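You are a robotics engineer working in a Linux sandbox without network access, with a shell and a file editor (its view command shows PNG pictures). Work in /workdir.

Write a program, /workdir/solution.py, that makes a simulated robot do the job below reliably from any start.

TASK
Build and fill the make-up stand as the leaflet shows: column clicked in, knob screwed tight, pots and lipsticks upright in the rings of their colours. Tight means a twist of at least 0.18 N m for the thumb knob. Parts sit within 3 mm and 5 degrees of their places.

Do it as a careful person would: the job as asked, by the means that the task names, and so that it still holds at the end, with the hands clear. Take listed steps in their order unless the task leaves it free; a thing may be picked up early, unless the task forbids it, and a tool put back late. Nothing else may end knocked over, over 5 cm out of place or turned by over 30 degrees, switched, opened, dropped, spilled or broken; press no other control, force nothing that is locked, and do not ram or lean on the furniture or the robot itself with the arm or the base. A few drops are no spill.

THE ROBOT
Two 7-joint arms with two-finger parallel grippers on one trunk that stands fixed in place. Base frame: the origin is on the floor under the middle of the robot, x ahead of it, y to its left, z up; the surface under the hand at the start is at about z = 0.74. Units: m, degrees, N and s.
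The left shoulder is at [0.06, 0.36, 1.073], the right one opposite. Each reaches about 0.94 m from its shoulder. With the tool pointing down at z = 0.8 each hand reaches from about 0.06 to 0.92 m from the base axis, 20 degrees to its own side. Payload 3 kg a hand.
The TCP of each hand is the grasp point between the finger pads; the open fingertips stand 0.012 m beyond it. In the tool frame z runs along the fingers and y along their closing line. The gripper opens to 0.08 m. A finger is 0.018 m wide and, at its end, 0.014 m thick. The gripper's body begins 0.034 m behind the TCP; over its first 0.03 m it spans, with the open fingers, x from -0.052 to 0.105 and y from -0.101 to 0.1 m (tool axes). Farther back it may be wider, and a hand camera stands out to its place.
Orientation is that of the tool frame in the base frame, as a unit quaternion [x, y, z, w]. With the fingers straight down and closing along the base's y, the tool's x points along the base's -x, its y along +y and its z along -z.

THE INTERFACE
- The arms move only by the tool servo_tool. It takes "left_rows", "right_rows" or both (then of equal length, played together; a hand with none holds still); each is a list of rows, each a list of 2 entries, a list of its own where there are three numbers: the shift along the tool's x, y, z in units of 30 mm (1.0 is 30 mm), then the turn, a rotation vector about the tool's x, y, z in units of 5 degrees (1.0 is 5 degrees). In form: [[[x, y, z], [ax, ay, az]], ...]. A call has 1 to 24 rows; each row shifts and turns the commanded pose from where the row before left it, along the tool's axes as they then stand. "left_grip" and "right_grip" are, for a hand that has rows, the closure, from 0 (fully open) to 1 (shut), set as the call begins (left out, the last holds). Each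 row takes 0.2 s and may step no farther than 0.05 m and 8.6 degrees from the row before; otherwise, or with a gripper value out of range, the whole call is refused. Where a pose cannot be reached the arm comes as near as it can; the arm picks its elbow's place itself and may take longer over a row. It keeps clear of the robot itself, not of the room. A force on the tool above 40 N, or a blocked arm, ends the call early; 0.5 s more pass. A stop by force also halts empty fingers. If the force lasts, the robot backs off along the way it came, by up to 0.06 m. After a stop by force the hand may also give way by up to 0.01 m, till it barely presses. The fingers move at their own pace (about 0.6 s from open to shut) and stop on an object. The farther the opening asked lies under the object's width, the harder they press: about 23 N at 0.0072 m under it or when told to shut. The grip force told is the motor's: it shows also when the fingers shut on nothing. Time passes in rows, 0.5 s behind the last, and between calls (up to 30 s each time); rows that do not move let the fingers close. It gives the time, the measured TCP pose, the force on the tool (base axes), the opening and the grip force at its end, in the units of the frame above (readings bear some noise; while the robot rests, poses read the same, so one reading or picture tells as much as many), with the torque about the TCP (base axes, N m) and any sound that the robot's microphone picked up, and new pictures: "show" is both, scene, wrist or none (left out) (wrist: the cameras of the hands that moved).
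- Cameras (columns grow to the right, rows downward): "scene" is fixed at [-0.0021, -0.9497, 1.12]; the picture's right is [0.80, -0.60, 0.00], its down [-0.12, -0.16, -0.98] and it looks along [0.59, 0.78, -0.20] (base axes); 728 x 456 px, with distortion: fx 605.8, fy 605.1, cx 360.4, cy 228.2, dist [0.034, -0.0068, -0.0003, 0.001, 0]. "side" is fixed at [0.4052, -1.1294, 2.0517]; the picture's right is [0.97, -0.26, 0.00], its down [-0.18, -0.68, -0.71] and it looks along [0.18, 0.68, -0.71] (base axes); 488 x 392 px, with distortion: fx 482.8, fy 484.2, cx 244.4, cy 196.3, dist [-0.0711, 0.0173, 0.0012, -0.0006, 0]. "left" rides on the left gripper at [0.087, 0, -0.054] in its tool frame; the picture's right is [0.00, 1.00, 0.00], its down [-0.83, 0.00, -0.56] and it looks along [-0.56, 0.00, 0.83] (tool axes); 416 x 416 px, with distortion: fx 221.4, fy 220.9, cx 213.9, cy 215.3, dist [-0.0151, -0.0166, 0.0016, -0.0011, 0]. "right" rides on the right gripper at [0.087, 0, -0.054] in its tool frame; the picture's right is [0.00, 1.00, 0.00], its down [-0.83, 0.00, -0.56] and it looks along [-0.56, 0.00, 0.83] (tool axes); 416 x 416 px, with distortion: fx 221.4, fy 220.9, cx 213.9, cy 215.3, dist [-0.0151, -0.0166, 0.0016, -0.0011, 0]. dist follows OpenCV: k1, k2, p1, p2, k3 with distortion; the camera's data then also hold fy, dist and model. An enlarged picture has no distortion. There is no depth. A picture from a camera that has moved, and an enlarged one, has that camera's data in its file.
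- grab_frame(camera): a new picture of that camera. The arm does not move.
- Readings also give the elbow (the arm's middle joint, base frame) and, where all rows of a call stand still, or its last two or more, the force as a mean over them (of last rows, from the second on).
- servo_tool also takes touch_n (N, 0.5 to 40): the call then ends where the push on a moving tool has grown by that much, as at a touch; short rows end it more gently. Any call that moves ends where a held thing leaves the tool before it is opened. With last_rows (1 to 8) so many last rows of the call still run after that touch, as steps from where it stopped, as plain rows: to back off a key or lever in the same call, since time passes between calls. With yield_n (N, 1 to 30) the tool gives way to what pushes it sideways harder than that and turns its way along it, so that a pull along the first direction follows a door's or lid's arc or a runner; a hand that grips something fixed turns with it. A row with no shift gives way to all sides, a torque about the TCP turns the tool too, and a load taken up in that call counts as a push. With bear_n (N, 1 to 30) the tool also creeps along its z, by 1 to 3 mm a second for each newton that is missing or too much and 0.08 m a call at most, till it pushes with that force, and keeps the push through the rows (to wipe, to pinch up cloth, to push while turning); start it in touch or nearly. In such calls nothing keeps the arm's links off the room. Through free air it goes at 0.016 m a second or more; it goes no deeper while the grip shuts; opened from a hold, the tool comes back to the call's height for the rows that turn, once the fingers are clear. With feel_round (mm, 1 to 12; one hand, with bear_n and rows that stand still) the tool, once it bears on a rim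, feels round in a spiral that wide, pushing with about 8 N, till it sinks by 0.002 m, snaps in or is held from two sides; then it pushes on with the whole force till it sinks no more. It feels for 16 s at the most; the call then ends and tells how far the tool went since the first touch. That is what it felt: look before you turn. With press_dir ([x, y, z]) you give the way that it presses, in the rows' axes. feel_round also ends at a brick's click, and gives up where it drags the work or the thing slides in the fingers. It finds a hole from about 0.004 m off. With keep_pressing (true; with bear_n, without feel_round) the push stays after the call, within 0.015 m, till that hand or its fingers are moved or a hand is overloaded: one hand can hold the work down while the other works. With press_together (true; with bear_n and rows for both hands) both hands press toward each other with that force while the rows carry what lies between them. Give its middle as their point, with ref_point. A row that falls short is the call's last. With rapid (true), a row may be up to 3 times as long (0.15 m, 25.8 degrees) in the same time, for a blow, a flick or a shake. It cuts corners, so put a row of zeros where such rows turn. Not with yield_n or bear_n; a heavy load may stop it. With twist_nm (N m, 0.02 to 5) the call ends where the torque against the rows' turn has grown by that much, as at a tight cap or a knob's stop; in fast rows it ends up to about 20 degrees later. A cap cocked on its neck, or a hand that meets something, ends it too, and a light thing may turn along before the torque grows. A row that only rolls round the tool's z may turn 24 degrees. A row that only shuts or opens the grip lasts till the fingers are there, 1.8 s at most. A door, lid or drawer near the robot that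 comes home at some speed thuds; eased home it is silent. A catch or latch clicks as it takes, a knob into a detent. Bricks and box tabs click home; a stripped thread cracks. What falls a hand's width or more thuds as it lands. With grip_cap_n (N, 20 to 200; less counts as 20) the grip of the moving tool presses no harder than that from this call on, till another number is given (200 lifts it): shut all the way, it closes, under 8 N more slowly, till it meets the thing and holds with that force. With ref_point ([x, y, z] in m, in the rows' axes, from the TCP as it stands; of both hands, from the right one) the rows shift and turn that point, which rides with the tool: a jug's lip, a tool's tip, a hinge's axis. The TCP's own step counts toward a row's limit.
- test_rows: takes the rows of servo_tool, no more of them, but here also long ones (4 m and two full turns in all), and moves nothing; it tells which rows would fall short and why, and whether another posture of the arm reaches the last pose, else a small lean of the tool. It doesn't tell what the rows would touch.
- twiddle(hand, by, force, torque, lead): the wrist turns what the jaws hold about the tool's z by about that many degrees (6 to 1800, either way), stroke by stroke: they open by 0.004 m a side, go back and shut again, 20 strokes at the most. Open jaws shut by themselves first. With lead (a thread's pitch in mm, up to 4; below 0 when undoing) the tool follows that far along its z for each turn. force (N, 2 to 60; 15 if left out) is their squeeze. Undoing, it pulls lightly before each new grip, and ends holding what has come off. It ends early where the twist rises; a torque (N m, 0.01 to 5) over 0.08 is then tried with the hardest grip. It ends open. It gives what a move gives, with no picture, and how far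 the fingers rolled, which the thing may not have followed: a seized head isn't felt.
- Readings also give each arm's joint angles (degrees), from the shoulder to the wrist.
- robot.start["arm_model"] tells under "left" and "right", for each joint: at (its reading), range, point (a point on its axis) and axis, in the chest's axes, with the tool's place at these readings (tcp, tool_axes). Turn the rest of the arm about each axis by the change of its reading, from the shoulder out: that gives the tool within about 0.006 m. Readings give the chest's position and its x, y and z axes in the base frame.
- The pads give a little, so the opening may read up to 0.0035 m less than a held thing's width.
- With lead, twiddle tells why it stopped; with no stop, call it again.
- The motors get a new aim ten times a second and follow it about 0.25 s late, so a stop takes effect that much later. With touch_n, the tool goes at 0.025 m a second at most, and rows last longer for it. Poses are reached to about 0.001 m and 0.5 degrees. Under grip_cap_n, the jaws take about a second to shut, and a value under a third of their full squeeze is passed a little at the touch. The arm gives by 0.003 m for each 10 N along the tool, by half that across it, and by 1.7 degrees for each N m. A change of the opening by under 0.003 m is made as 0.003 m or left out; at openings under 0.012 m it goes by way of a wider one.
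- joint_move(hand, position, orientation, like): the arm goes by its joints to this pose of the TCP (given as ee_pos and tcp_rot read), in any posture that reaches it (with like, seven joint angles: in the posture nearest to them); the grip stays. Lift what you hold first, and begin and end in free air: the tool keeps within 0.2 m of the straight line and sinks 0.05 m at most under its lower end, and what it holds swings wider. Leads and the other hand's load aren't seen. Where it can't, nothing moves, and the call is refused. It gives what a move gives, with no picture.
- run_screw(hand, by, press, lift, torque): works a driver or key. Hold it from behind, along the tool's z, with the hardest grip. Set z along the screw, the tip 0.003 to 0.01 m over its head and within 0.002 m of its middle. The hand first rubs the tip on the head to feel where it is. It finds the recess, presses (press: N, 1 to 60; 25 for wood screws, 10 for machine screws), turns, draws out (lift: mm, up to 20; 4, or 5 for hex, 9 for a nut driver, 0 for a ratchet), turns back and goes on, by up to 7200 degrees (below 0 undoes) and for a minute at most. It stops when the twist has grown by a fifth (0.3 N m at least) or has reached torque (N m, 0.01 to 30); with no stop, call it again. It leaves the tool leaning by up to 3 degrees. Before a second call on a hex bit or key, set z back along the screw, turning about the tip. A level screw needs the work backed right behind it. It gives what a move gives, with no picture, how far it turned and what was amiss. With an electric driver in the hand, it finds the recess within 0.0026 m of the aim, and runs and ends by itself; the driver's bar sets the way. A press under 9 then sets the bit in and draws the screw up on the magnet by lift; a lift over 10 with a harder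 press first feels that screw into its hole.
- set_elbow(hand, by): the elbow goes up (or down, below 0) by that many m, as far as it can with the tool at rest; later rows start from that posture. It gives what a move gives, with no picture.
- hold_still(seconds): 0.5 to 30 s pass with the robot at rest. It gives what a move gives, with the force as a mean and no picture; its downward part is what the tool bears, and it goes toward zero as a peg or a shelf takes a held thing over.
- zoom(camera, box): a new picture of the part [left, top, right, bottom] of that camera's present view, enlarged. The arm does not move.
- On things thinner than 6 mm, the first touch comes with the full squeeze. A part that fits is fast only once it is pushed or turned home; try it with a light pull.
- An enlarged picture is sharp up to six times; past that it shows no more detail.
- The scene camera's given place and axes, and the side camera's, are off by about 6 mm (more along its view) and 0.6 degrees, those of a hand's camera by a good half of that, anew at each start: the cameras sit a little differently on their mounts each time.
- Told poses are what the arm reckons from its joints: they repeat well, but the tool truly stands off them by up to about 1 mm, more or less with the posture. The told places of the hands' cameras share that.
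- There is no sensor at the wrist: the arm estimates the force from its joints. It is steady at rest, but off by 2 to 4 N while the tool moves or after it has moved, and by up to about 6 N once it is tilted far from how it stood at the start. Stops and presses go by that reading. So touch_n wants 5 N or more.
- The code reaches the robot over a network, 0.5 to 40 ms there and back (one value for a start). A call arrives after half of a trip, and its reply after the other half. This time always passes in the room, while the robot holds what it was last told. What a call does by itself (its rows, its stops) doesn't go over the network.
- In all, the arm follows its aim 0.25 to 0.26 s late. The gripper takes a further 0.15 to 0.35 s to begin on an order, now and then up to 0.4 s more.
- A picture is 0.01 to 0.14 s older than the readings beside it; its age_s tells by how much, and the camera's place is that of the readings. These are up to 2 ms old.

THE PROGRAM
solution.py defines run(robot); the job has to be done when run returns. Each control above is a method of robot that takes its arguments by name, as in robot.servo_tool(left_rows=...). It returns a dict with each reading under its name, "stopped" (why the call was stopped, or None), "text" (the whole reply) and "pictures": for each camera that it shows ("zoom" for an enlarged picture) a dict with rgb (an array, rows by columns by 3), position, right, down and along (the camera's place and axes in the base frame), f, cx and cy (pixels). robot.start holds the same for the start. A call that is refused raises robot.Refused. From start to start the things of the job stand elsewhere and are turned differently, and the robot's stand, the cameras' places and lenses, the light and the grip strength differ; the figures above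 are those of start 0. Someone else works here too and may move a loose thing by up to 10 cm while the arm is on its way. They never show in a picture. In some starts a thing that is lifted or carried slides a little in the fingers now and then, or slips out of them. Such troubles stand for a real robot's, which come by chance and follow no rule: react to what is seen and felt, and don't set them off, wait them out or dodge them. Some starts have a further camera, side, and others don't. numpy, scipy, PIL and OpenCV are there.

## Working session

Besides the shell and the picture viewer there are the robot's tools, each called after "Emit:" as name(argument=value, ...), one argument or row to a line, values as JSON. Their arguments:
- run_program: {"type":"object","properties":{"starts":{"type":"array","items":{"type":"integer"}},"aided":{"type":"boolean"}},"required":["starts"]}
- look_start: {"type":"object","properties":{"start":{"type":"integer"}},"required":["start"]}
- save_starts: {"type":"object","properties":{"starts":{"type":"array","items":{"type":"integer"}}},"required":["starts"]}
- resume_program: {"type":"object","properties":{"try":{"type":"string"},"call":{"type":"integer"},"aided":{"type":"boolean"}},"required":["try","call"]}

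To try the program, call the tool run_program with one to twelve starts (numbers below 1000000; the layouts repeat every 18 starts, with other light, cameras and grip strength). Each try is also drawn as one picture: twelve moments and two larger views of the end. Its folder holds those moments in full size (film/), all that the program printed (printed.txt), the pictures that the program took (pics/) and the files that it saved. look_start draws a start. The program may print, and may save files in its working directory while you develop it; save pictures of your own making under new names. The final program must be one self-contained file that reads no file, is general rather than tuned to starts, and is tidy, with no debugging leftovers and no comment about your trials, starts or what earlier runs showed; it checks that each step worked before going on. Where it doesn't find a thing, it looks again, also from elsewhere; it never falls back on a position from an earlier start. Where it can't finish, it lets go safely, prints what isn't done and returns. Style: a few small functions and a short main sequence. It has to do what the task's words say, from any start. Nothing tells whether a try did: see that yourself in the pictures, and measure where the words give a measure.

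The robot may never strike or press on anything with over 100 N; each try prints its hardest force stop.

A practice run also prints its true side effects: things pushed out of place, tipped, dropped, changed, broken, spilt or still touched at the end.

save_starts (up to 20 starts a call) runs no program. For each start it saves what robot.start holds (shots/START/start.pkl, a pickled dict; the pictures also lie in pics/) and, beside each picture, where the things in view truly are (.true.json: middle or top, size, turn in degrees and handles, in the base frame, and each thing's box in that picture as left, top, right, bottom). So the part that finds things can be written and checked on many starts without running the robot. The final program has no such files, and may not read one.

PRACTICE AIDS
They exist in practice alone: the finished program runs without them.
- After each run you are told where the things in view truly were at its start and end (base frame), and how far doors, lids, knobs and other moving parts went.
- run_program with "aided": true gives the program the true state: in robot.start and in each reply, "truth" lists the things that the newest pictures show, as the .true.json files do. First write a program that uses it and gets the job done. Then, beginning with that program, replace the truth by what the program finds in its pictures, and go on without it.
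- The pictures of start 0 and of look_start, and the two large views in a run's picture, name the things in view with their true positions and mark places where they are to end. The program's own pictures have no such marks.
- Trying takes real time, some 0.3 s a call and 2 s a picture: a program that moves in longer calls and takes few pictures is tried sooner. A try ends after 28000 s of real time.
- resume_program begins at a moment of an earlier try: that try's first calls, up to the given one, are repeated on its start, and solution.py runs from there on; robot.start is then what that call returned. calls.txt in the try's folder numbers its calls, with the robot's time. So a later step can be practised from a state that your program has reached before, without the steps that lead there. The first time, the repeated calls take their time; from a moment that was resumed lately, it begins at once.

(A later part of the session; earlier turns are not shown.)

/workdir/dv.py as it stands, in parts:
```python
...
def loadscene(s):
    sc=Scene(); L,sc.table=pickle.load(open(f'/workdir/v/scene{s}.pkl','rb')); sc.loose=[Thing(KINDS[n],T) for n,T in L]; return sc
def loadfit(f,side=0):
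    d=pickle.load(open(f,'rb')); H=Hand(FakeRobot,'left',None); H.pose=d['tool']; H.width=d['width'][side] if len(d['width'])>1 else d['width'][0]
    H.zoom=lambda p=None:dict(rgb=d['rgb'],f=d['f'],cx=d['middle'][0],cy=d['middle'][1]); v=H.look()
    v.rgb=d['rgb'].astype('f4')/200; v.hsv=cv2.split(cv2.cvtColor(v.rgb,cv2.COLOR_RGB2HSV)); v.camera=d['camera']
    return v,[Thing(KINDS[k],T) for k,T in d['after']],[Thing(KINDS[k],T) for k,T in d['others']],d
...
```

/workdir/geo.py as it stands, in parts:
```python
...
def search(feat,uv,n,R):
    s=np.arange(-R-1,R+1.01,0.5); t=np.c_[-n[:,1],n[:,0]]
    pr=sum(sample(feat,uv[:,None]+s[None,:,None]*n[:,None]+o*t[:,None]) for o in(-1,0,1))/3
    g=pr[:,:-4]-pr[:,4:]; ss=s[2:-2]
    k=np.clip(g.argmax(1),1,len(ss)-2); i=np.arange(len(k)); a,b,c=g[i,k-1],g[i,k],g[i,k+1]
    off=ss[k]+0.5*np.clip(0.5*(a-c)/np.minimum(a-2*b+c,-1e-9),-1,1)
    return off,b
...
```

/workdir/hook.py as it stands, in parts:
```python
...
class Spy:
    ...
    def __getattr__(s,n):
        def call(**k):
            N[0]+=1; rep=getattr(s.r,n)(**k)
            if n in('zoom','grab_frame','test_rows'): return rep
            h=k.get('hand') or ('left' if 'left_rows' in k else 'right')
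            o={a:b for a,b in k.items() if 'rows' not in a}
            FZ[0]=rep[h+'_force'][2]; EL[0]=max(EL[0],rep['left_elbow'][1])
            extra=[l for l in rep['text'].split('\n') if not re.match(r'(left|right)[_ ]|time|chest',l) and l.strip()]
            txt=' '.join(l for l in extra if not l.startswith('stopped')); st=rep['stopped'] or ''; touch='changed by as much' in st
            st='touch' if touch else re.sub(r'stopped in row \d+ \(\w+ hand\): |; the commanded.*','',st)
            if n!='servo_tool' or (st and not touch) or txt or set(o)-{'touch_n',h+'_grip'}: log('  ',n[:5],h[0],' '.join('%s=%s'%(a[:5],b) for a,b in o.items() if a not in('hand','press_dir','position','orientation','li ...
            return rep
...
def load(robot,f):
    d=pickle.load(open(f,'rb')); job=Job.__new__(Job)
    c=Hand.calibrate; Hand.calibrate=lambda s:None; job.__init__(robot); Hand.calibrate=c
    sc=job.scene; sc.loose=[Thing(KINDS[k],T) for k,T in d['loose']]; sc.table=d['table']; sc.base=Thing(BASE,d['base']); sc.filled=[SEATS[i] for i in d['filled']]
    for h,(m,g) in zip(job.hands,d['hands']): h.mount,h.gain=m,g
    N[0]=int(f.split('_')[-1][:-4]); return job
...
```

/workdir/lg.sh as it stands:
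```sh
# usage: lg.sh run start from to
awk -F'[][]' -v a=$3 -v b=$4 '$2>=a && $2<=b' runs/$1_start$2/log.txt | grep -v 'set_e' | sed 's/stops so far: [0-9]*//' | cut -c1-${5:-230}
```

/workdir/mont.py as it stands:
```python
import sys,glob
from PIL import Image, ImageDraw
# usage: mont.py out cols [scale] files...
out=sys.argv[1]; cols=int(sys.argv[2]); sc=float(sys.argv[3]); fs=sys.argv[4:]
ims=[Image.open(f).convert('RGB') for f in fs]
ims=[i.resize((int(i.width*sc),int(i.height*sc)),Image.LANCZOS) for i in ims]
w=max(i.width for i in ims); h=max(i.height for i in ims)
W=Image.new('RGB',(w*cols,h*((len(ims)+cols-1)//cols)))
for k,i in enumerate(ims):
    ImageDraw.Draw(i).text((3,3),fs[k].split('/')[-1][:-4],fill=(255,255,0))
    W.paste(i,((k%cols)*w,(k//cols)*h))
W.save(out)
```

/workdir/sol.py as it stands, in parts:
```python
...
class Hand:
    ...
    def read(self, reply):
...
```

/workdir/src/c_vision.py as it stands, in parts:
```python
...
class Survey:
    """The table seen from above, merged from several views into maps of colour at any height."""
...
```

View /workdir/runs/027_start186/film.png

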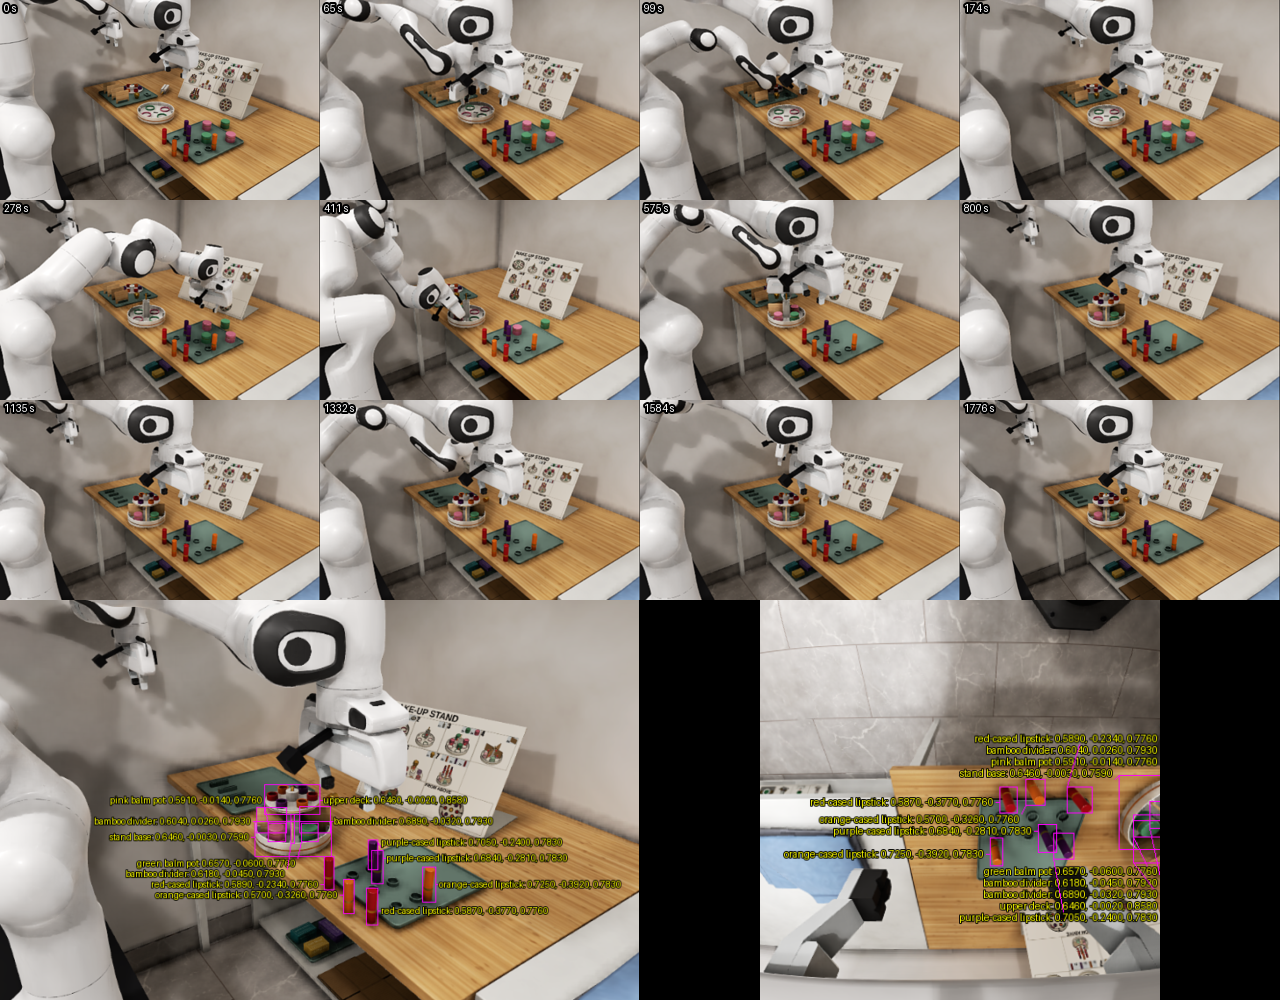

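```bash
cd /workdir && sh lg.sh 027 186 386 640 160 | grep -v "joint\|survey seat"; echo; sh lg.sh 027 195 478 550 160 | grep -v "joint\|survey seat"; python3 mont.py v/a.png 6 0.6 $(ls runs/027_start186/fit_*knob.jpg | head -12) $(ls runs/027_start195/fit_*knob.jpg | head -6); ls runs/027_start186/fit_*knob.jpg runs/027_start195/fit_*knob.jpg | sed 's/.*fit_//' | tr '\n' ' '
```

```text
[386]    servo l touch=7 (644.5 -1.1 868.8) F (3.1 -1.1 0.6) w31.8 touch 
[386] lower -1.4 (0.1 0.3) Fz 1
[387]    servo l left_=0.4524999999999999 (644.5 -1.1 868.8) F (3.1 -1.3 0.3) w43.8  
[388]    servo l  (644.5 -1.1 868.8) F (3.1 -1.3 0.5) w43.8  
[389]    servo l  (644.3 -1.4 948.5) F (0.4 -0.4 -1.7) w43.8  
[389] GRASP knob left cost 0.0 tilt 0 dir -163 cam -135 reach 0.601 at (731.3 239.5 773.0)
[390]    servo l left_=0.475 (644.4 -1.5 948.5) F (0.4 -0.2 -1.3) w43.8  
[391]    servo l  (731.1 240.0 853.4) F (1.2 -0.3 -2.2) w43.8  
[392] failed knob m0.11 (-0.4 -5.3 34.0) (-180.0 -0.0 0.0) at (730.9 234.2 781.0) #3 (m0 0.06)
[392] TROUBLE the knob is not where it was elbow y 0.434
[393]    servo l  (730.7 239.8 852.9) F (1.0 0.1 -2.1) w43.8  
[394]    servo l left_=0.3025 (730.7 239.9 852.9) F (0.9 0.2 -2.3) w55.8  
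[395]    servo l  (730.7 239.9 852.9) F (1.1 0.2 -2.2) w55.8  
[396]    servo l  (731.1 239.0 932.8) F (-0.3 1.0 -2.3) w55.8  
[397]    servo r  (451.0 -460.7 1078.1) F (-1.5 1.2 -1.7) w16.0  
[398]    servo l left_=0.0 (731.1 239.1 932.6) F (-0.4 0.8 -2.2) w79.8  
[399]    servo l  (731.1 239.0 991.7) F (1.7 -1.0 -0.7) w79.8  
[401]    servo l  (620.0 69.7 1050.4) F (0.4 -1.8 2.3) w79.8  
[405]    servo l  (679.9 260.9 1049.5) F (0.3 0.2 1.2) w79.8  
[407]    servo l  (639.3 429.4 1050.5) F (3.0 -2.2 -3.0) w79.8  
[409]    servo l  (450.6 459.8 1080.5) F (0.6 -1.2 -1.0) w79.8  
[410]    servo r right=0.0 (451.0 -460.7 1078.1) F (0.9 -0.6 -2.0) w79.7  
[411]    servo r  (620.0 -49.3 1049.6) F (-1.1 0.9 0.8) w79.7  
[415]    servo r  (620.0 -49.7 1049.6) F (-1.1 0.9 0.5) w79.7  
[417]    servo r  (679.8 -240.8 1052.1) F (-0.5 0.4 -0.7) w79.7  
[419]    servo r  (640.1 -410.3 1050.0) F (-0.8 3.1 -0.8) w79.7  
[421]    servo r  (449.9 -459.4 1080.2) F (0.6 2.3 -2.0) w79.7  
[422]    servo l left_=0.0 (450.6 459.6 1080.4) F (0.3 -0.5 -2.0) w79.8  
[423]    servo l  (681.9 30.3 1051.2) F (1.6 -0.3 -2.2) w79.8  
[427]    servo l  (738.9 221.2 1049.4) F (1.6 1.5 -1.8) w79.8  
[429]    servo l  (700.0 389.7 1049.9) F (0.7 1.4 -1.0) w79.8  
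[431]    servo l  (449.7 459.3 1079.2) F (0.3 -1.3 0.5) w79.8  
[432]    servo r right=0.0 (450.4 -459.5 1080.1) F (-0.1 0.7 -1.3) w79.7  
[433]    servo r  (680.9 -90.6 1052.0) F (-2.2 0.3 -0.7) w79.7  
[437]    servo r  (738.6 -281.0 1048.8) F (-0.8 1.8 0.9) w79.7  
[439]    servo r  (700.2 -450.0 1050.7) F (-0.9 2.2 0.1) w79.7  
[441]    servo r  (450.0 -459.6 1080.5) F (0.7 2.8 0.6) w79.7  
[441] SURVEY 10 loose 10 filled; down: [('knob', '(745.1 224.0 762.0)')]
[441] NUDGE knob
[442]    servo l left_=1.0 (450.0 459.1 1079.0) F (-0.4 -0.9 -0.1) w0.0  
[443]    servo l  (662.1 292.7 996.5) F (0.6 0.0 0.1) w0.0  
[444]    servo l  (735.5 234.4 843.9) F (0.1 -1.0 -0.2) w0.0  
[445] fit knob m0.52 (1.0 1.6 0.0) (-0.0 -0.0 -2.4) at (736.4 239.6 762.1) 
[446]    servo l touch=9 (737.4 237.5 797.2) F (1.6 0.8 -1.7) w0.0  
[447]    servo l touch=9 (737.3 237.3 786.5) F (0.7 0.0 0.7) w0.0  
[447] lower -5.8 (0.4 -0.3) Fz 1
[448]    servo l  (708.2 243.0 785.7) F (1.7 0.6 2.1) w0.0  
[449]    servo l  (707.6 243.8 865.5) F (1.5 -0.4 -0.4) w0.0  
[450]    servo l left_=0.0 (708.2 243.7 866.1) F (2.5 0.8 -1.7) w79.8  
[451]    servo l  (707.7 243.8 995.0) F (1.3 1.0 -2.1) w79.8  
[453]    servo l  (673.4 144.4 1008.0) F (-0.1 -0.8 -1.8) w79.8  
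[454]    servo l  (660.3 110.3 1049.9) F (0.4 -1.9 -1.9) w79.8  
[458]    servo l  (720.2 299.5 1049.8) F (2.1 -0.1 -0.8) w79.8  
[460]    servo l  (680.3 470.3 1050.7) F (2.3 -0.6 0.8) w79.8  
[462]    servo l  (449.7 459.4 1079.4) F (1.4 -1.0 -1.7) w79.8  
[463]    servo r right=0.0 (450.0 -459.5 1080.5) F (-0.6 0.4 1.2) w79.7  
[464]    servo r  (662.1 -10.5 1050.9) F (-1.2 -0.3 -0.1) w79.7  
[468]    servo r  (718.8 -200.8 1050.1) F (-0.7 1.0 -1.6) w79.7  
[470]    servo r  (679.7 -370.5 1050.3) F (0.9 3.4 -0.9) w79.7  
[472]    servo r  (450.7 -458.8 1080.3) F (-1.2 0.0 -0.6) w79.7  
[472] SURVEY 10 loose 10 filled; down: []
[472] GRASP knob left cost 4.5 tilt 11 dir 76 cam 72 reach 0.638 at (765.3 225.3 766.1)
[473]    servo l left_=0.475 (449.6 459.4 1079.4) F (0.8 -0.2 -0.8) w41.9  
[474]    servo l  (449.6 459.4 1079.4) F (0.7 -0.1 -1.0) w41.9  
[476]    servo l  (765.3 225.8 847.2) F (0.0 -0.3 -0.8) w41.9  
[477] failed knob m0.24 (1.0 2.0 -0.0) (0.0 0.0 0.0) at (767.5 232.2 740.6) 
[477] TROUBLE the knob is not where it was elbow y 0.434
[478]    servo l  (765.2 226.1 846.4) F (0.7 0.8 -1.3) w41.9  
[479]    servo l left_=0.32624999999999993 (765.2 226.1 846.4) F (0.9 0.7 -1.4) w53.9  
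[480]    servo l  (765.2 226.1 846.4) F (0.9 1.0 -1.5) w53.9  
[481]    servo l  (765.0 225.9 926.3) F (1.3 1.1 -0.9) w53.9  
[482]    servo r  (450.9 -458.6 1080.4) F (0.2 2.5 -1.0) w79.7  
[483]    servo l left_=0.0 (765.1 225.7 926.4) F (1.6 0.8 -0.5) w79.8  
[484]    servo l  (620.7 69.3 1049.5) F (1.2 -1.2 -2.4) w79.8  
[488]    servo l  (678.6 259.9 1049.4) F (1.0 -0.2 -0.6) w79.8  
[490]    servo l  (640.3 430.4 1049.7) F (1.5 -2.2 -1.7) w79.8  
[492]    servo l  (449.7 458.7 1079.0) F (2.7 -2.0 0.4) w79.8  
[493]    servo r right=0.0 (450.9 -459.0 1080.9) F (-1.1 0.8 -1.0) w79.7  
[494]    servo r  (619.1 -49.4 1048.8) F (-2.9 -0.3 -4.2) w79.7  
[498]    servo r  (619.1 -49.6 1048.8) F (-2.9 0.5 -4.6) w79.7  
[500]    servo r  (680.1 -240.2 1050.5) F (-0.6 1.1 -2.1) w79.7  
[502]    servo r  (640.0 -410.0 1049.6) F (-0.4 2.9 -0.9) w79.7  
[504]    servo r  (449.8 -459.9 1078.8) F (-2.0 0.1 -0.8) w79.7  
[505]    servo l left_=0.0 (449.9 458.5 1079.1) F (1.2 1.1 -1.8) w79.8  
[506]    servo l  (680.0 30.0 1051.7) F (0.3 1.6 -0.3) w79.8  
[510]    servo l  (739.6 220.9 1050.8) F (1.0 -0.4 -2.0) w79.8  
[512]    servo l  (700.3 389.4 1050.5) F (1.3 -0.6 -1.2) w79.8  
[514]    servo l  (449.7 459.3 1079.7) F (0.0 1.4 -3.0) w79.8  
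[515]    servo r right=0.0 (449.9 -458.9 1079.0) F (-1.5 2.6 -1.7) w79.7  
[516]    servo r  (682.0 -90.6 1050.9) F (-2.9 0.0 1.7) w79.7  
[520]    servo r  (739.8 -280.8 1049.0) F (-1.1 2.3 0.3) w79.7  
[522]    servo r  (700.9 -449.6 1050.2) F (-2.3 2.4 -1.5) w79.7  
[524]    servo r  (449.1 -461.4 1080.2) F (0.8 1.0 -1.4) w79.7  
[524] SURVEY 10 loose 10 filled; down: [('knob', '(763.3 230.3 762.1)')]
[524] NUDGE knob
[525]    servo l left_=1.0 (449.6 458.7 1079.1) F (1.1 0.7 -2.1) w0.0  
[526]    servo l  (675.7 298.6 995.4) F (0.4 -0.6 1.1) w0.0  
[527]    servo l  (755.6 243.2 843.9) F (-1.2 -0.9 -0.9) w0.0  
[528] fit knob m0.56 (0.9 2.0 0.0) (-0.0 -0.0 -1.8) at (754.1 246.0 762.1) 
[529]    servo l touch=9 (754.4 245.2 796.5) F (0.1 -0.3 0.1) w0.0  
[530]    servo l touch=9 (754.3 244.4 786.4) F (0.0 0.6 -1.4) w0.0  
[530] lower -5.9 (-0.6 0.3) Fz -1
[531]    servo l  (725.5 249.0 785.4) F (0.2 1.1 -1.6) w0.0  
[532]    servo l  (724.9 249.3 865.9) F (2.2 0.0 -1.1) w0.0  
[533]    servo l left_=0.0 (724.9 249.3 866.1) F (1.1 -0.5 0.3) w80.0  
[534]    servo l  (724.3 250.4 994.5) F (1.0 0.8 -0.4) w80.0  
[536]    servo l  (677.1 145.2 1008.2) F (1.8 0.6 -1.0) w80.0  
[537]    servo l  (660.1 109.5 1049.5) F (0.9 0.6 -2.1) w80.0  
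[541]    servo l  (720.8 300.5 1050.1) F (0.3 1.5 -0.3) w80.0  
[543]    servo l  (680.1 469.9 1050.3) F (1.9 -0.2 0.6) w80.0  
[545]    servo l  (680.5 470.0 1053.3) F (0.2 1.1 -2.6) w80.0  
[547]    servo l  (448.8 459.9 1079.6) F (1.2 -0.9 -0.6) w80.0  
[548]    servo r right=0.0 (449.7 -461.0 1080.2) F (-1.4 1.7 -0.6) w79.7  
[549]    servo r  (659.9 -10.0 1051.9) F (-0.3 1.8 -1.2) w79.7  
[553]    servo r  (719.6 -200.3 1049.6) F (-1.0 2.6 -1.3) w79.7  
[555]    servo r  (680.1 -370.1 1049.6) F (1.3 2.4 -0.3) w79.7  
[557]    servo r  (450.5 -461.5 1080.7) F (-1.1 1.0 -0.3) w79.7  
[557] SURVEY 10 loose 10 filled; down: [('knob', '(763.7 228.8 762.0)')]
[557] GRASP knob left cost 24.0 tilt 20 dir 121 cam 121 reach 0.690 at (767.0 223.3 771.4)
[558]    servo l left_=0.475 (449.2 460.1 1079.4) F (1.6 -0.4 -0.3) w41.9  
[559]    servo l  (767.1 223.1 851.8) F (1.0 0.3 -0.9) w41.9  
[560] fit knob m0.45 (0.1 1.2 0.0) (-0.0 -0.0 2.8) at (755.0 244.5 762.0) 
[561]    servo l  (768.1 225.1 831.0) F (1.8 -0.9 0.4) w41.9  
[562]    servo l touch=7 (767.3 225.5 775.6) F (-0.4 -1.1 -0.9) w41.9  
[563]    servo l touch=7 (768.3 225.3 773.9) F (-2.1 -0.4 1.9) w41.8  
[563] lower 2.5 (0.3 0.2) Fz 2
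[564]    servo l left_=1.0 (768.6 225.2 774.0) F (0.1 1.6 2.4) w28.5  
[565]    servo l  (768.2 224.9 851.8) F (0.4 -1.1 -4.0) w28.5  
[566]    servo l  (854.7 118.0 793.6) F (-0.8 -0.5 0.3) w28.5  
[567]    servo l touch=7 (854.0 117.9 780.0) F (2.1 0.8 -2.1) w28.5  
[568]    servo l touch=7 (854.5 117.9 766.9) F (1.8 0.2 -1.5) w28.5 touch 
[568] lower 2.5 (0.5 0.1) Fz -2
[569]    servo l left_=0.49375 (854.5 118.0 766.9) F (1.8 0.2 -1.7) w40.5  
[570]    servo l  (854.5 117.9 766.9) F (1.8 0.0 -1.6) w40.5  
[571]    servo l  (854.3 117.4 846.8) F (1.3 0.2 -1.5) w40.5  
[571] GRASP knob left cost 13.4 tilt 38 dir 20 cam 20 reach 0.683 at (846.7 115.2 762.9)
[572]    servo l left_=0.475 (854.4 117.4 846.9) F (1.0 0.2 -1.7) w40.5  
[573]    servo l  (847.2 115.5 843.5) F (-0.1 -1.1 0.5) w40.5  
[574] fit knob m0.37 (0.5 2.8 -0.0) (-0.0 0.0 3.2) at (876.5 128.6 755.0) 
[575]    servo l  (847.5 116.5 822.9) F (0.4 -2.7 0.2) w40.5  
[576]    servo l touch=7 (847.4 115.9 767.5) F (-0.1 0.0 -0.6) w40.5  
[577]    servo l touch=7 (848.5 117.1 762.7) F (0.4 -0.2 -0.1) w40.5  
[577] lower -0.2 (0.7 0.8) Fz -0
[578]    servo l left_=1.0 (848.6 117.0 762.9) F (0.6 -0.4 0.3) w28.8  
[579]    servo l  (848.5 116.9 842.2) F (-0.6 0.3 -2.0) w28.8  
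[580]    servo l  (658.3 135.4 875.1) F (2.0 0.7 -0.5) w28.8  
[581]    servo l  (657.0 132.9 875.6) F (0.3 2.0 -2.0) w28.8 the arm was blocked the left forearm leant on something, up to 35 N 
[581] TROUBLE the left hand did not get there elbow y 0.521
[582]    servo l  (657.9 134.3 876.4) F (1.7 1.7 -1.1) w28.8  the left forearm leant on something, up to 31 N 
[583]    servo l  (848.8 116.4 864.0) F (0.0 -1.0 -1.0) w28.8  the left forearm leant on something, up to 5 N 
[584]    servo l  (848.9 116.1 792.8) F (1.2 -2.1 -1.1) w28.8  
[585]    servo l touch=7 (848.9 116.5 767.8) F (0.0 -2.7 -0.1) w28.8  
[586]    servo l touch=7 (848.6 115.7 762.9) F (-1.4 -2.2 0.9) w28.8 touch 
[586] lower 0.0 (-0.3 -0.4) Fz 1
[587]    servo l left_=0.49 (848.6 115.7 762.9) F (-0.8 -1.9 0.5) w40.8  
[588]    servo l  (848.6 115.7 762.9) F (-1.3 -2.0 0.5) w40.8  
[589]    servo l  (848.7 116.2 842.3) F (1.7 -1.7 -2.6) w40.8  
[590]    servo r  (451.4 -460.6 1080.9) F (-1.2 1.2 -0.4) w79.7  
[591]    servo l left_=0.0 (848.7 116.1 842.3) F (1.6 -1.7 -2.0) w79.8  
[592]    servo l  (848.2 116.3 995.0) F (-1.1 -2.0 -1.4) w79.8  
[594]    servo l  (646.4 74.9 1033.8) F (0.5 0.7 -0.5) w79.8  
[595]    servo l  (619.3 69.0 1049.5) F (1.1 -0.4 -1.0) w79.8  
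[599]    servo l  (681.2 260.5 1049.3) F (1.5 -1.1 -0.1) w79.8  
[601]    servo l  (639.0 429.9 1049.9) F (-0.7 -1.1 0.8) w79.8  
[603]    servo l  (449.9 460.2 1080.7) F (0.8 -1.3 -0.9) w79.8  
[604]    servo r right=0.0 (451.5 -460.5 1080.9) F (0.7 1.4 0.2) w79.7  
[605]    servo r  (620.6 -50.1 1049.8) F (-1.5 0.5 -0.7) w79.7  
[609]    servo r  (620.6 -50.2 1049.9) F (-0.8 0.3 0.0) w79.7  
[611]    servo r  (679.4 -240.9 1048.7) F (-0.5 2.4 -0.6) w79.7  
[613]    servo r  (638.8 -409.2 1050.6) F (-1.1 1.7 -0.5) w79.7  
[615]    servo r  (450.5 -459.9 1080.3) F (1.1 1.9 1.5) w79.7  
[616]    servo l left_=0.0 (450.5 459.9 1080.4) F (1.4 -1.3 -0.5) w79.8  
[617]    servo l  (681.2 30.6 1047.7) F (0.9 0.6 -2.4) w79.8  
[621]    servo l  (739.0 220.5 1050.0) F (1.1 -2.0 -2.3) w79.8  
[623]    servo l  (699.5 390.3 1049.5) F (0.4 -2.2 -0.3) w79.8  
[625]    servo l  (450.6 461.1 1080.5) F (-0.3 0.7 -2.3) w79.8  
[626]    servo r right=0.0 (450.6 -459.8 1080.2) F (-0.9 1.3 -0.3) w79.7  
[627]    servo r  (680.7 -90.1 1049.6) F (-0.6 0.8 0.2) w79.7  
[631]    servo r  (740.3 -280.8 1050.4) F (-2.1 1.7 0.9) w79.7  
[633]    servo r  (699.1 -450.1 1050.7) F (0.4 1.8 -1.8) w79.7  
[635]    servo r  (450.0 -458.9 1080.7) F (-1.0 2.4 -1.1) w79.7  
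[635] SURVEY 10 loose 10 filled; down: [('knob', '(861.1 119.0 759.8)')]
[635] GRASP knob left cost 7.3 tilt 43 dir 6 cam 23 reach 0.697 at (855.0 118.4 766.4)
[636]    servo l left_=0.475 (451.0 461.0 1080.2) F (1.5 -0.7 -1.5) w41.8  
[637]    servo l  (783.0 180.3 998.2) F (-0.2 -1.6 -1.2) w41.8  
[638]    servo l  (854.8 119.2 844.5) F (0.7 -2.2 -3.0) w41.8  
[639] failed knob m0.27 (2.9 0.6 0.0) (-0.0 -0.0 -3.5) at (875.6 120.8 747.4) 
[639] TROUBLE the knob is not where it was elbow y 0.521
[640]    servo l  (854.7 119.4 844.5) F (0.8 -1.6 -2.3) w41.8  

[480] GRASP knob left cost 0.0 tilt 0 dir 138 cam -165 reach 0.597 at (736.7 322.3 773.0)
[484] fit knob m0.76 (-0.3 -2.0 0.0) (-0.0 0.0 -0.0) at (736.4 320.3 747.0) 
[487] lower 0.2 (0.4 0.1) Fz 1
[490]    servo l  (736.4 320.3 857.0) F (-0.3 0.8 -0.5) w0.0 the held thing left the tool 
[490] TROUBLE the knob has slipped out of the fingers elbow y 0.407
[515] SURVEY 10 loose 10 filled; down: []
[515] GRASP knob left cost 3.0 tilt 0 dir 38 cam 180 reach 0.580 at (720.3 380.9 773.0)
[520] fit knob m0.72 (1.2 0.3 34.0) (-180.0 -0.0 -0.0) at (721.5 381.2 781.0) #1 (m0 0.38)
[520] NUDGE knob
[520] TROUBLE the knob is out of reach elbow y 0.409
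[547] SURVEY 10 loose 10 filled; down: []
[547] GRASP knob left cost 6.0 tilt 0 dir -7 cam -180 reach 0.580 at (720.2 380.2 773.0)
[550] fit knob m0.70 (1.3 1.1 34.0) (-180.0 -0.0 0.0) at (721.5 381.3 781.0) #1 (m0 0.33)
[550] NUDGE knob
[550] TROUBLE the knob is out of reach elbow y 0.409
392_knob.jpg 445_knob.jpg 477_knob.jpg 528_knob.jpg 560_knob.jpg 574_knob.jpg 639_knob.jpg 669_knob.jpg 720_knob.jpg 749_knob.jpg 801_knob.jpg 831_knob.jpg 484_knob.jpg 520_knob.jpg 550_knob.jpg 578_knob.jpg 606_knob.jpg 636_knob.jpg 664_knob.jpg 692_knob.jpg 722_knob.jpg 
```

View /workdir/v/a.png

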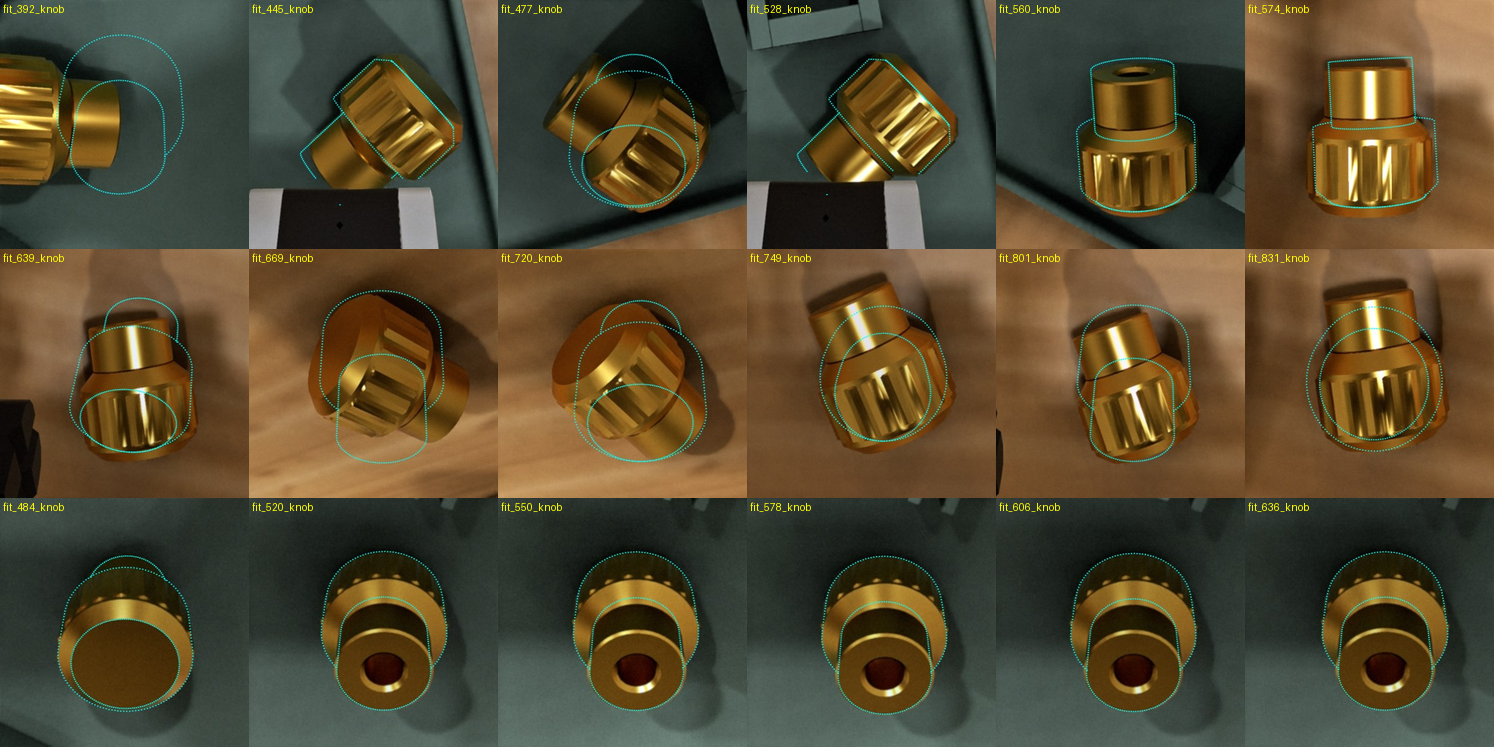

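```bash
cd /workdir && sed -i "s/if not l.startswith('stopped'))/if not l.startswith(('stopped','stops so far')))/" hook.py && python3 - <<'EOF'
from dv import *
import glob
st=pickle.load(open('runs/027_start186/state_571.pkl','rb')); G=Survey.GRID[st['table']>0]; print('table',G.min(0),G.max(0))
for n in (574,669,720,749,445):
    v,A,O,D=loadfit(f'runs/027_start186/fit_{n}_knob.pkl'); print(n,' '.join('%.0f/%.2f/%.2f'%tuple(np.median(c[y-6:y+6,x-6:x+6]) for c in v.hsv) for x,y in ((30,380),(380,30),(130,170),(150,230),(290,250),(208,120),(208,335))))
for s in (0,1,3,6,8,9):
    G=Survey.GRID[loadscene(s).table>0]; print(s,G.min(0),G.max(0),end='; ')
EOF
grep -E "^ *(57[89]|58[01])" runs/027_start186/calls.txt | cut -c1-200; sh lg.sh 027 181 262 280 150
```

```text
table [ 0.54 -0.58] [1.08 0.61]
574 29/0.72/0.31 30/0.46/0.74 29/0.60/0.26 30/0.93/0.56 38/0.75/0.73 47/0.28/1.05 39/0.79/0.55
669 31/0.57/0.67 31/0.63/0.44 26/0.96/0.35 37/0.85/0.37 29/0.95/0.32 26/0.97/0.35 32/0.53/0.67
720 32/0.56/0.70 31/0.61/0.47 27/0.97/0.38 37/0.79/0.50 32/0.93/0.43 28/0.95/0.40 31/0.58/0.64
749 30/0.62/0.44 30/0.41/0.62 31/0.90/0.31 37/0.80/0.46 37/0.83/0.44 38/0.79/0.45 28/0.93/0.35
445 240/0.01/0.62 30/0.35/0.60 154/0.20/0.22 38/0.80/0.47 37/0.79/0.47 36/0.82/0.49 30/0.28/0.09
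0 [ 0.54 -0.51] [1.08 0.71]; 1 [ 0.54 -0.51] [1.08 0.71]; 3 [ 0.54 -0.52] [1.08 0.7 ]; 6 [ 0.54 -0.58] [1.08 0.6 ]; 8 [ 0.54 -0.56] [1.08 0.65]; 9 [ 0.54 -0.47] [1.08 0.75]; 578 1177.1 s servo_tool
579 1179.5 s servo_tool
580 1185.1 s servo_tool
581 1187.7 s servo_tool
[262] lower 0.5 (1.4 0.9) Fz 1
[266] fit base m0.67 (0.0 -0.5 -0.6) (0.0 0.0 -0.2) at (646.4 20.2 757.8) 
[266] seat divider m0.77 (-0.4 0.5 -0.1) (0.3 0.2 0.0) at (674.8 64.0 757.5) 
[266] GRASP divider left cost 1.2 tilt 15 dir 4 cam -176 reach 0.445 at (624.1 448.4 803.0)
[269]    joint l  (674.6 64.6 994.1) F (1.9 -4.5 -1.4) w16.0  
[271] fit divider m0.76 (0.1 0.0 0.0) (-0.0 0.0 -0.3) at (624.2 448.5 747.0) 
[274] lower -0.4 (0.0 0.0) Fz 1
[277]    servo l  (607.6 130.5 929.2) F (0.8 -1.6 -1.3) w0.0 the held thing left the tool heard: thud
[277] TROUBLE the divider has slipped out of the fingers elbow y 0.408
[278]    servo l  (607.5 130.6 929.4) F (0.3 -1.3 0.5) w0.0  heard: thud, thud
```

```bash
cd /workdir && cat > t36.py <<'EOF'
import glob,re
for d in sorted(glob.glob('runs/018*')+glob.glob('runs/02[037]*')):
    L=open(d+'/log.txt').read().split('\n'); g=0; n=0
    for i,l in enumerate(L):
        if 'GRASP' in l: g=l; n+=1
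        if 'TROUBLE' in l and 'slipped' in l:
            s=[x for x in L[max(0,i-6):i] if 'left the tool' in x]; nxt=[x for x in L[i:] if 'SURVEY' in x][:1]
            at=re.search(r'\(([-\d. ]+)\) F',s[0])[1] if s else '?'
            print(d[5:8],d[14:],'#%d'%n,re.sub(r' (cost|dir|cam|reach|tilt) \S+','',g).replace('GRASP ',''),'->',l.split(']')[0][1:],at,'|',re.sub(r"[',]",'',nxt[0].split('SURVEY')[1])[:110] if nxt else '')
EOF
python3 t36.py
```

```text
018 111 #2 [62] column left at (895.5 357.3 770.1) -> 71 ? | 
018 111 #3 [96] column left at (898.3 350.8 770.2) -> 105 ? | 
018 111 #4 [130] column left at (903.0 345.5 770.0) -> 139 ? | 
018 111 #5 [164] column left at (910.9 341.2 769.7) -> 173 ? | 
018 112 #2 [35] column left at (886.4 345.5 767.2) -> 45 ? | 
018 114 #2 [34] column left at (906.5 218.5 767.9) -> 44 ? | 
018 115 #2 [34] column left at (878.5 145.2 767.1) -> 44 ? | 
018 115 #7 [172] green pot right at (868.7 -96.1 774.8) -> 183 839.2 -104.7 1000.0 | 
018 115 #12 [303] divider left at (683.1 410.4 808.7) -> 311 681.8 410.5 888.1 | 
018 122 #19 [538] red lipstick right at (920.1 -209.6 807.5) -> 549 756.4 -134.0 999.4 | 
020 127 #5 [128] green pot right at (762.3 -272.8 776.7) -> 137 761.3 -270.0 842.0 |  18 loose 2 filled; down: []
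020 127 #10 [263] divider left at (596.7 387.6 810.0) -> 271 596.3 385.6 891.1 |  14 loose 6 filled; down: [(divider (912.9 -153.1 742.4))]
020 130 #7 [156] green pot right at (804.2 -159.1 777.4) -> 166 636.7 121.2 829.9 |  16 loose 4 filled; down: []
020 135 #5 [210] green pot right at (740.8 -178.8 781.3) -> 218 739.0 -179.3 829.3 |  18 loose 2 filled; down: []
023 146 #4 [55] column right at (643.1 220.0 759.3) -> 69 450.8 461.0 1079.4 |  20 loose 0 filled; down: [(column (590.9 272.1 757.1))]
023 151 #10 [224] divider left at (707.1 355.1 803.0) -> 233 685.3 151.3 917.4 |  14 loose 6 filled; down: [(divider (651.3 160.3 742.1))]
023 158 #15 [523] deck left at (823.7 567.1 772.0) -> 533 799.0 466.5 880.0 |  11 loose 9 filled; down: []
027 181 #10 [266] divider left at (624.1 448.4 803.0) -> 277 607.6 130.5 929.2 |  13 loose 6 filled; down: []
027 183 #7 [232] green pot right at (917.8 -143.9 773.9) -> 242 683.7 -399.0 873.1 |  16 loose 4 filled; down: []
027 193 #19 [510] orange lipstick left at (655.6 -175.5 797.0) -> 523 651.3 -127.9 906.5 |  5 loose 15 filled; down: [(orange lipstick (588.3 -165.1 759.1))]
027 195 #14 [397] divider left at (699.4 510.9 810.0) -> 405 698.8 510.6 889.1 |  12 loose 8 filled; down: [(divider (670.2 516.6 799.7))]
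027 195 #17 [480] knob left at (736.7 322.3 773.0) -> 490 736.4 320.3 857.0 |  10 loose 10 filled; down: []
```

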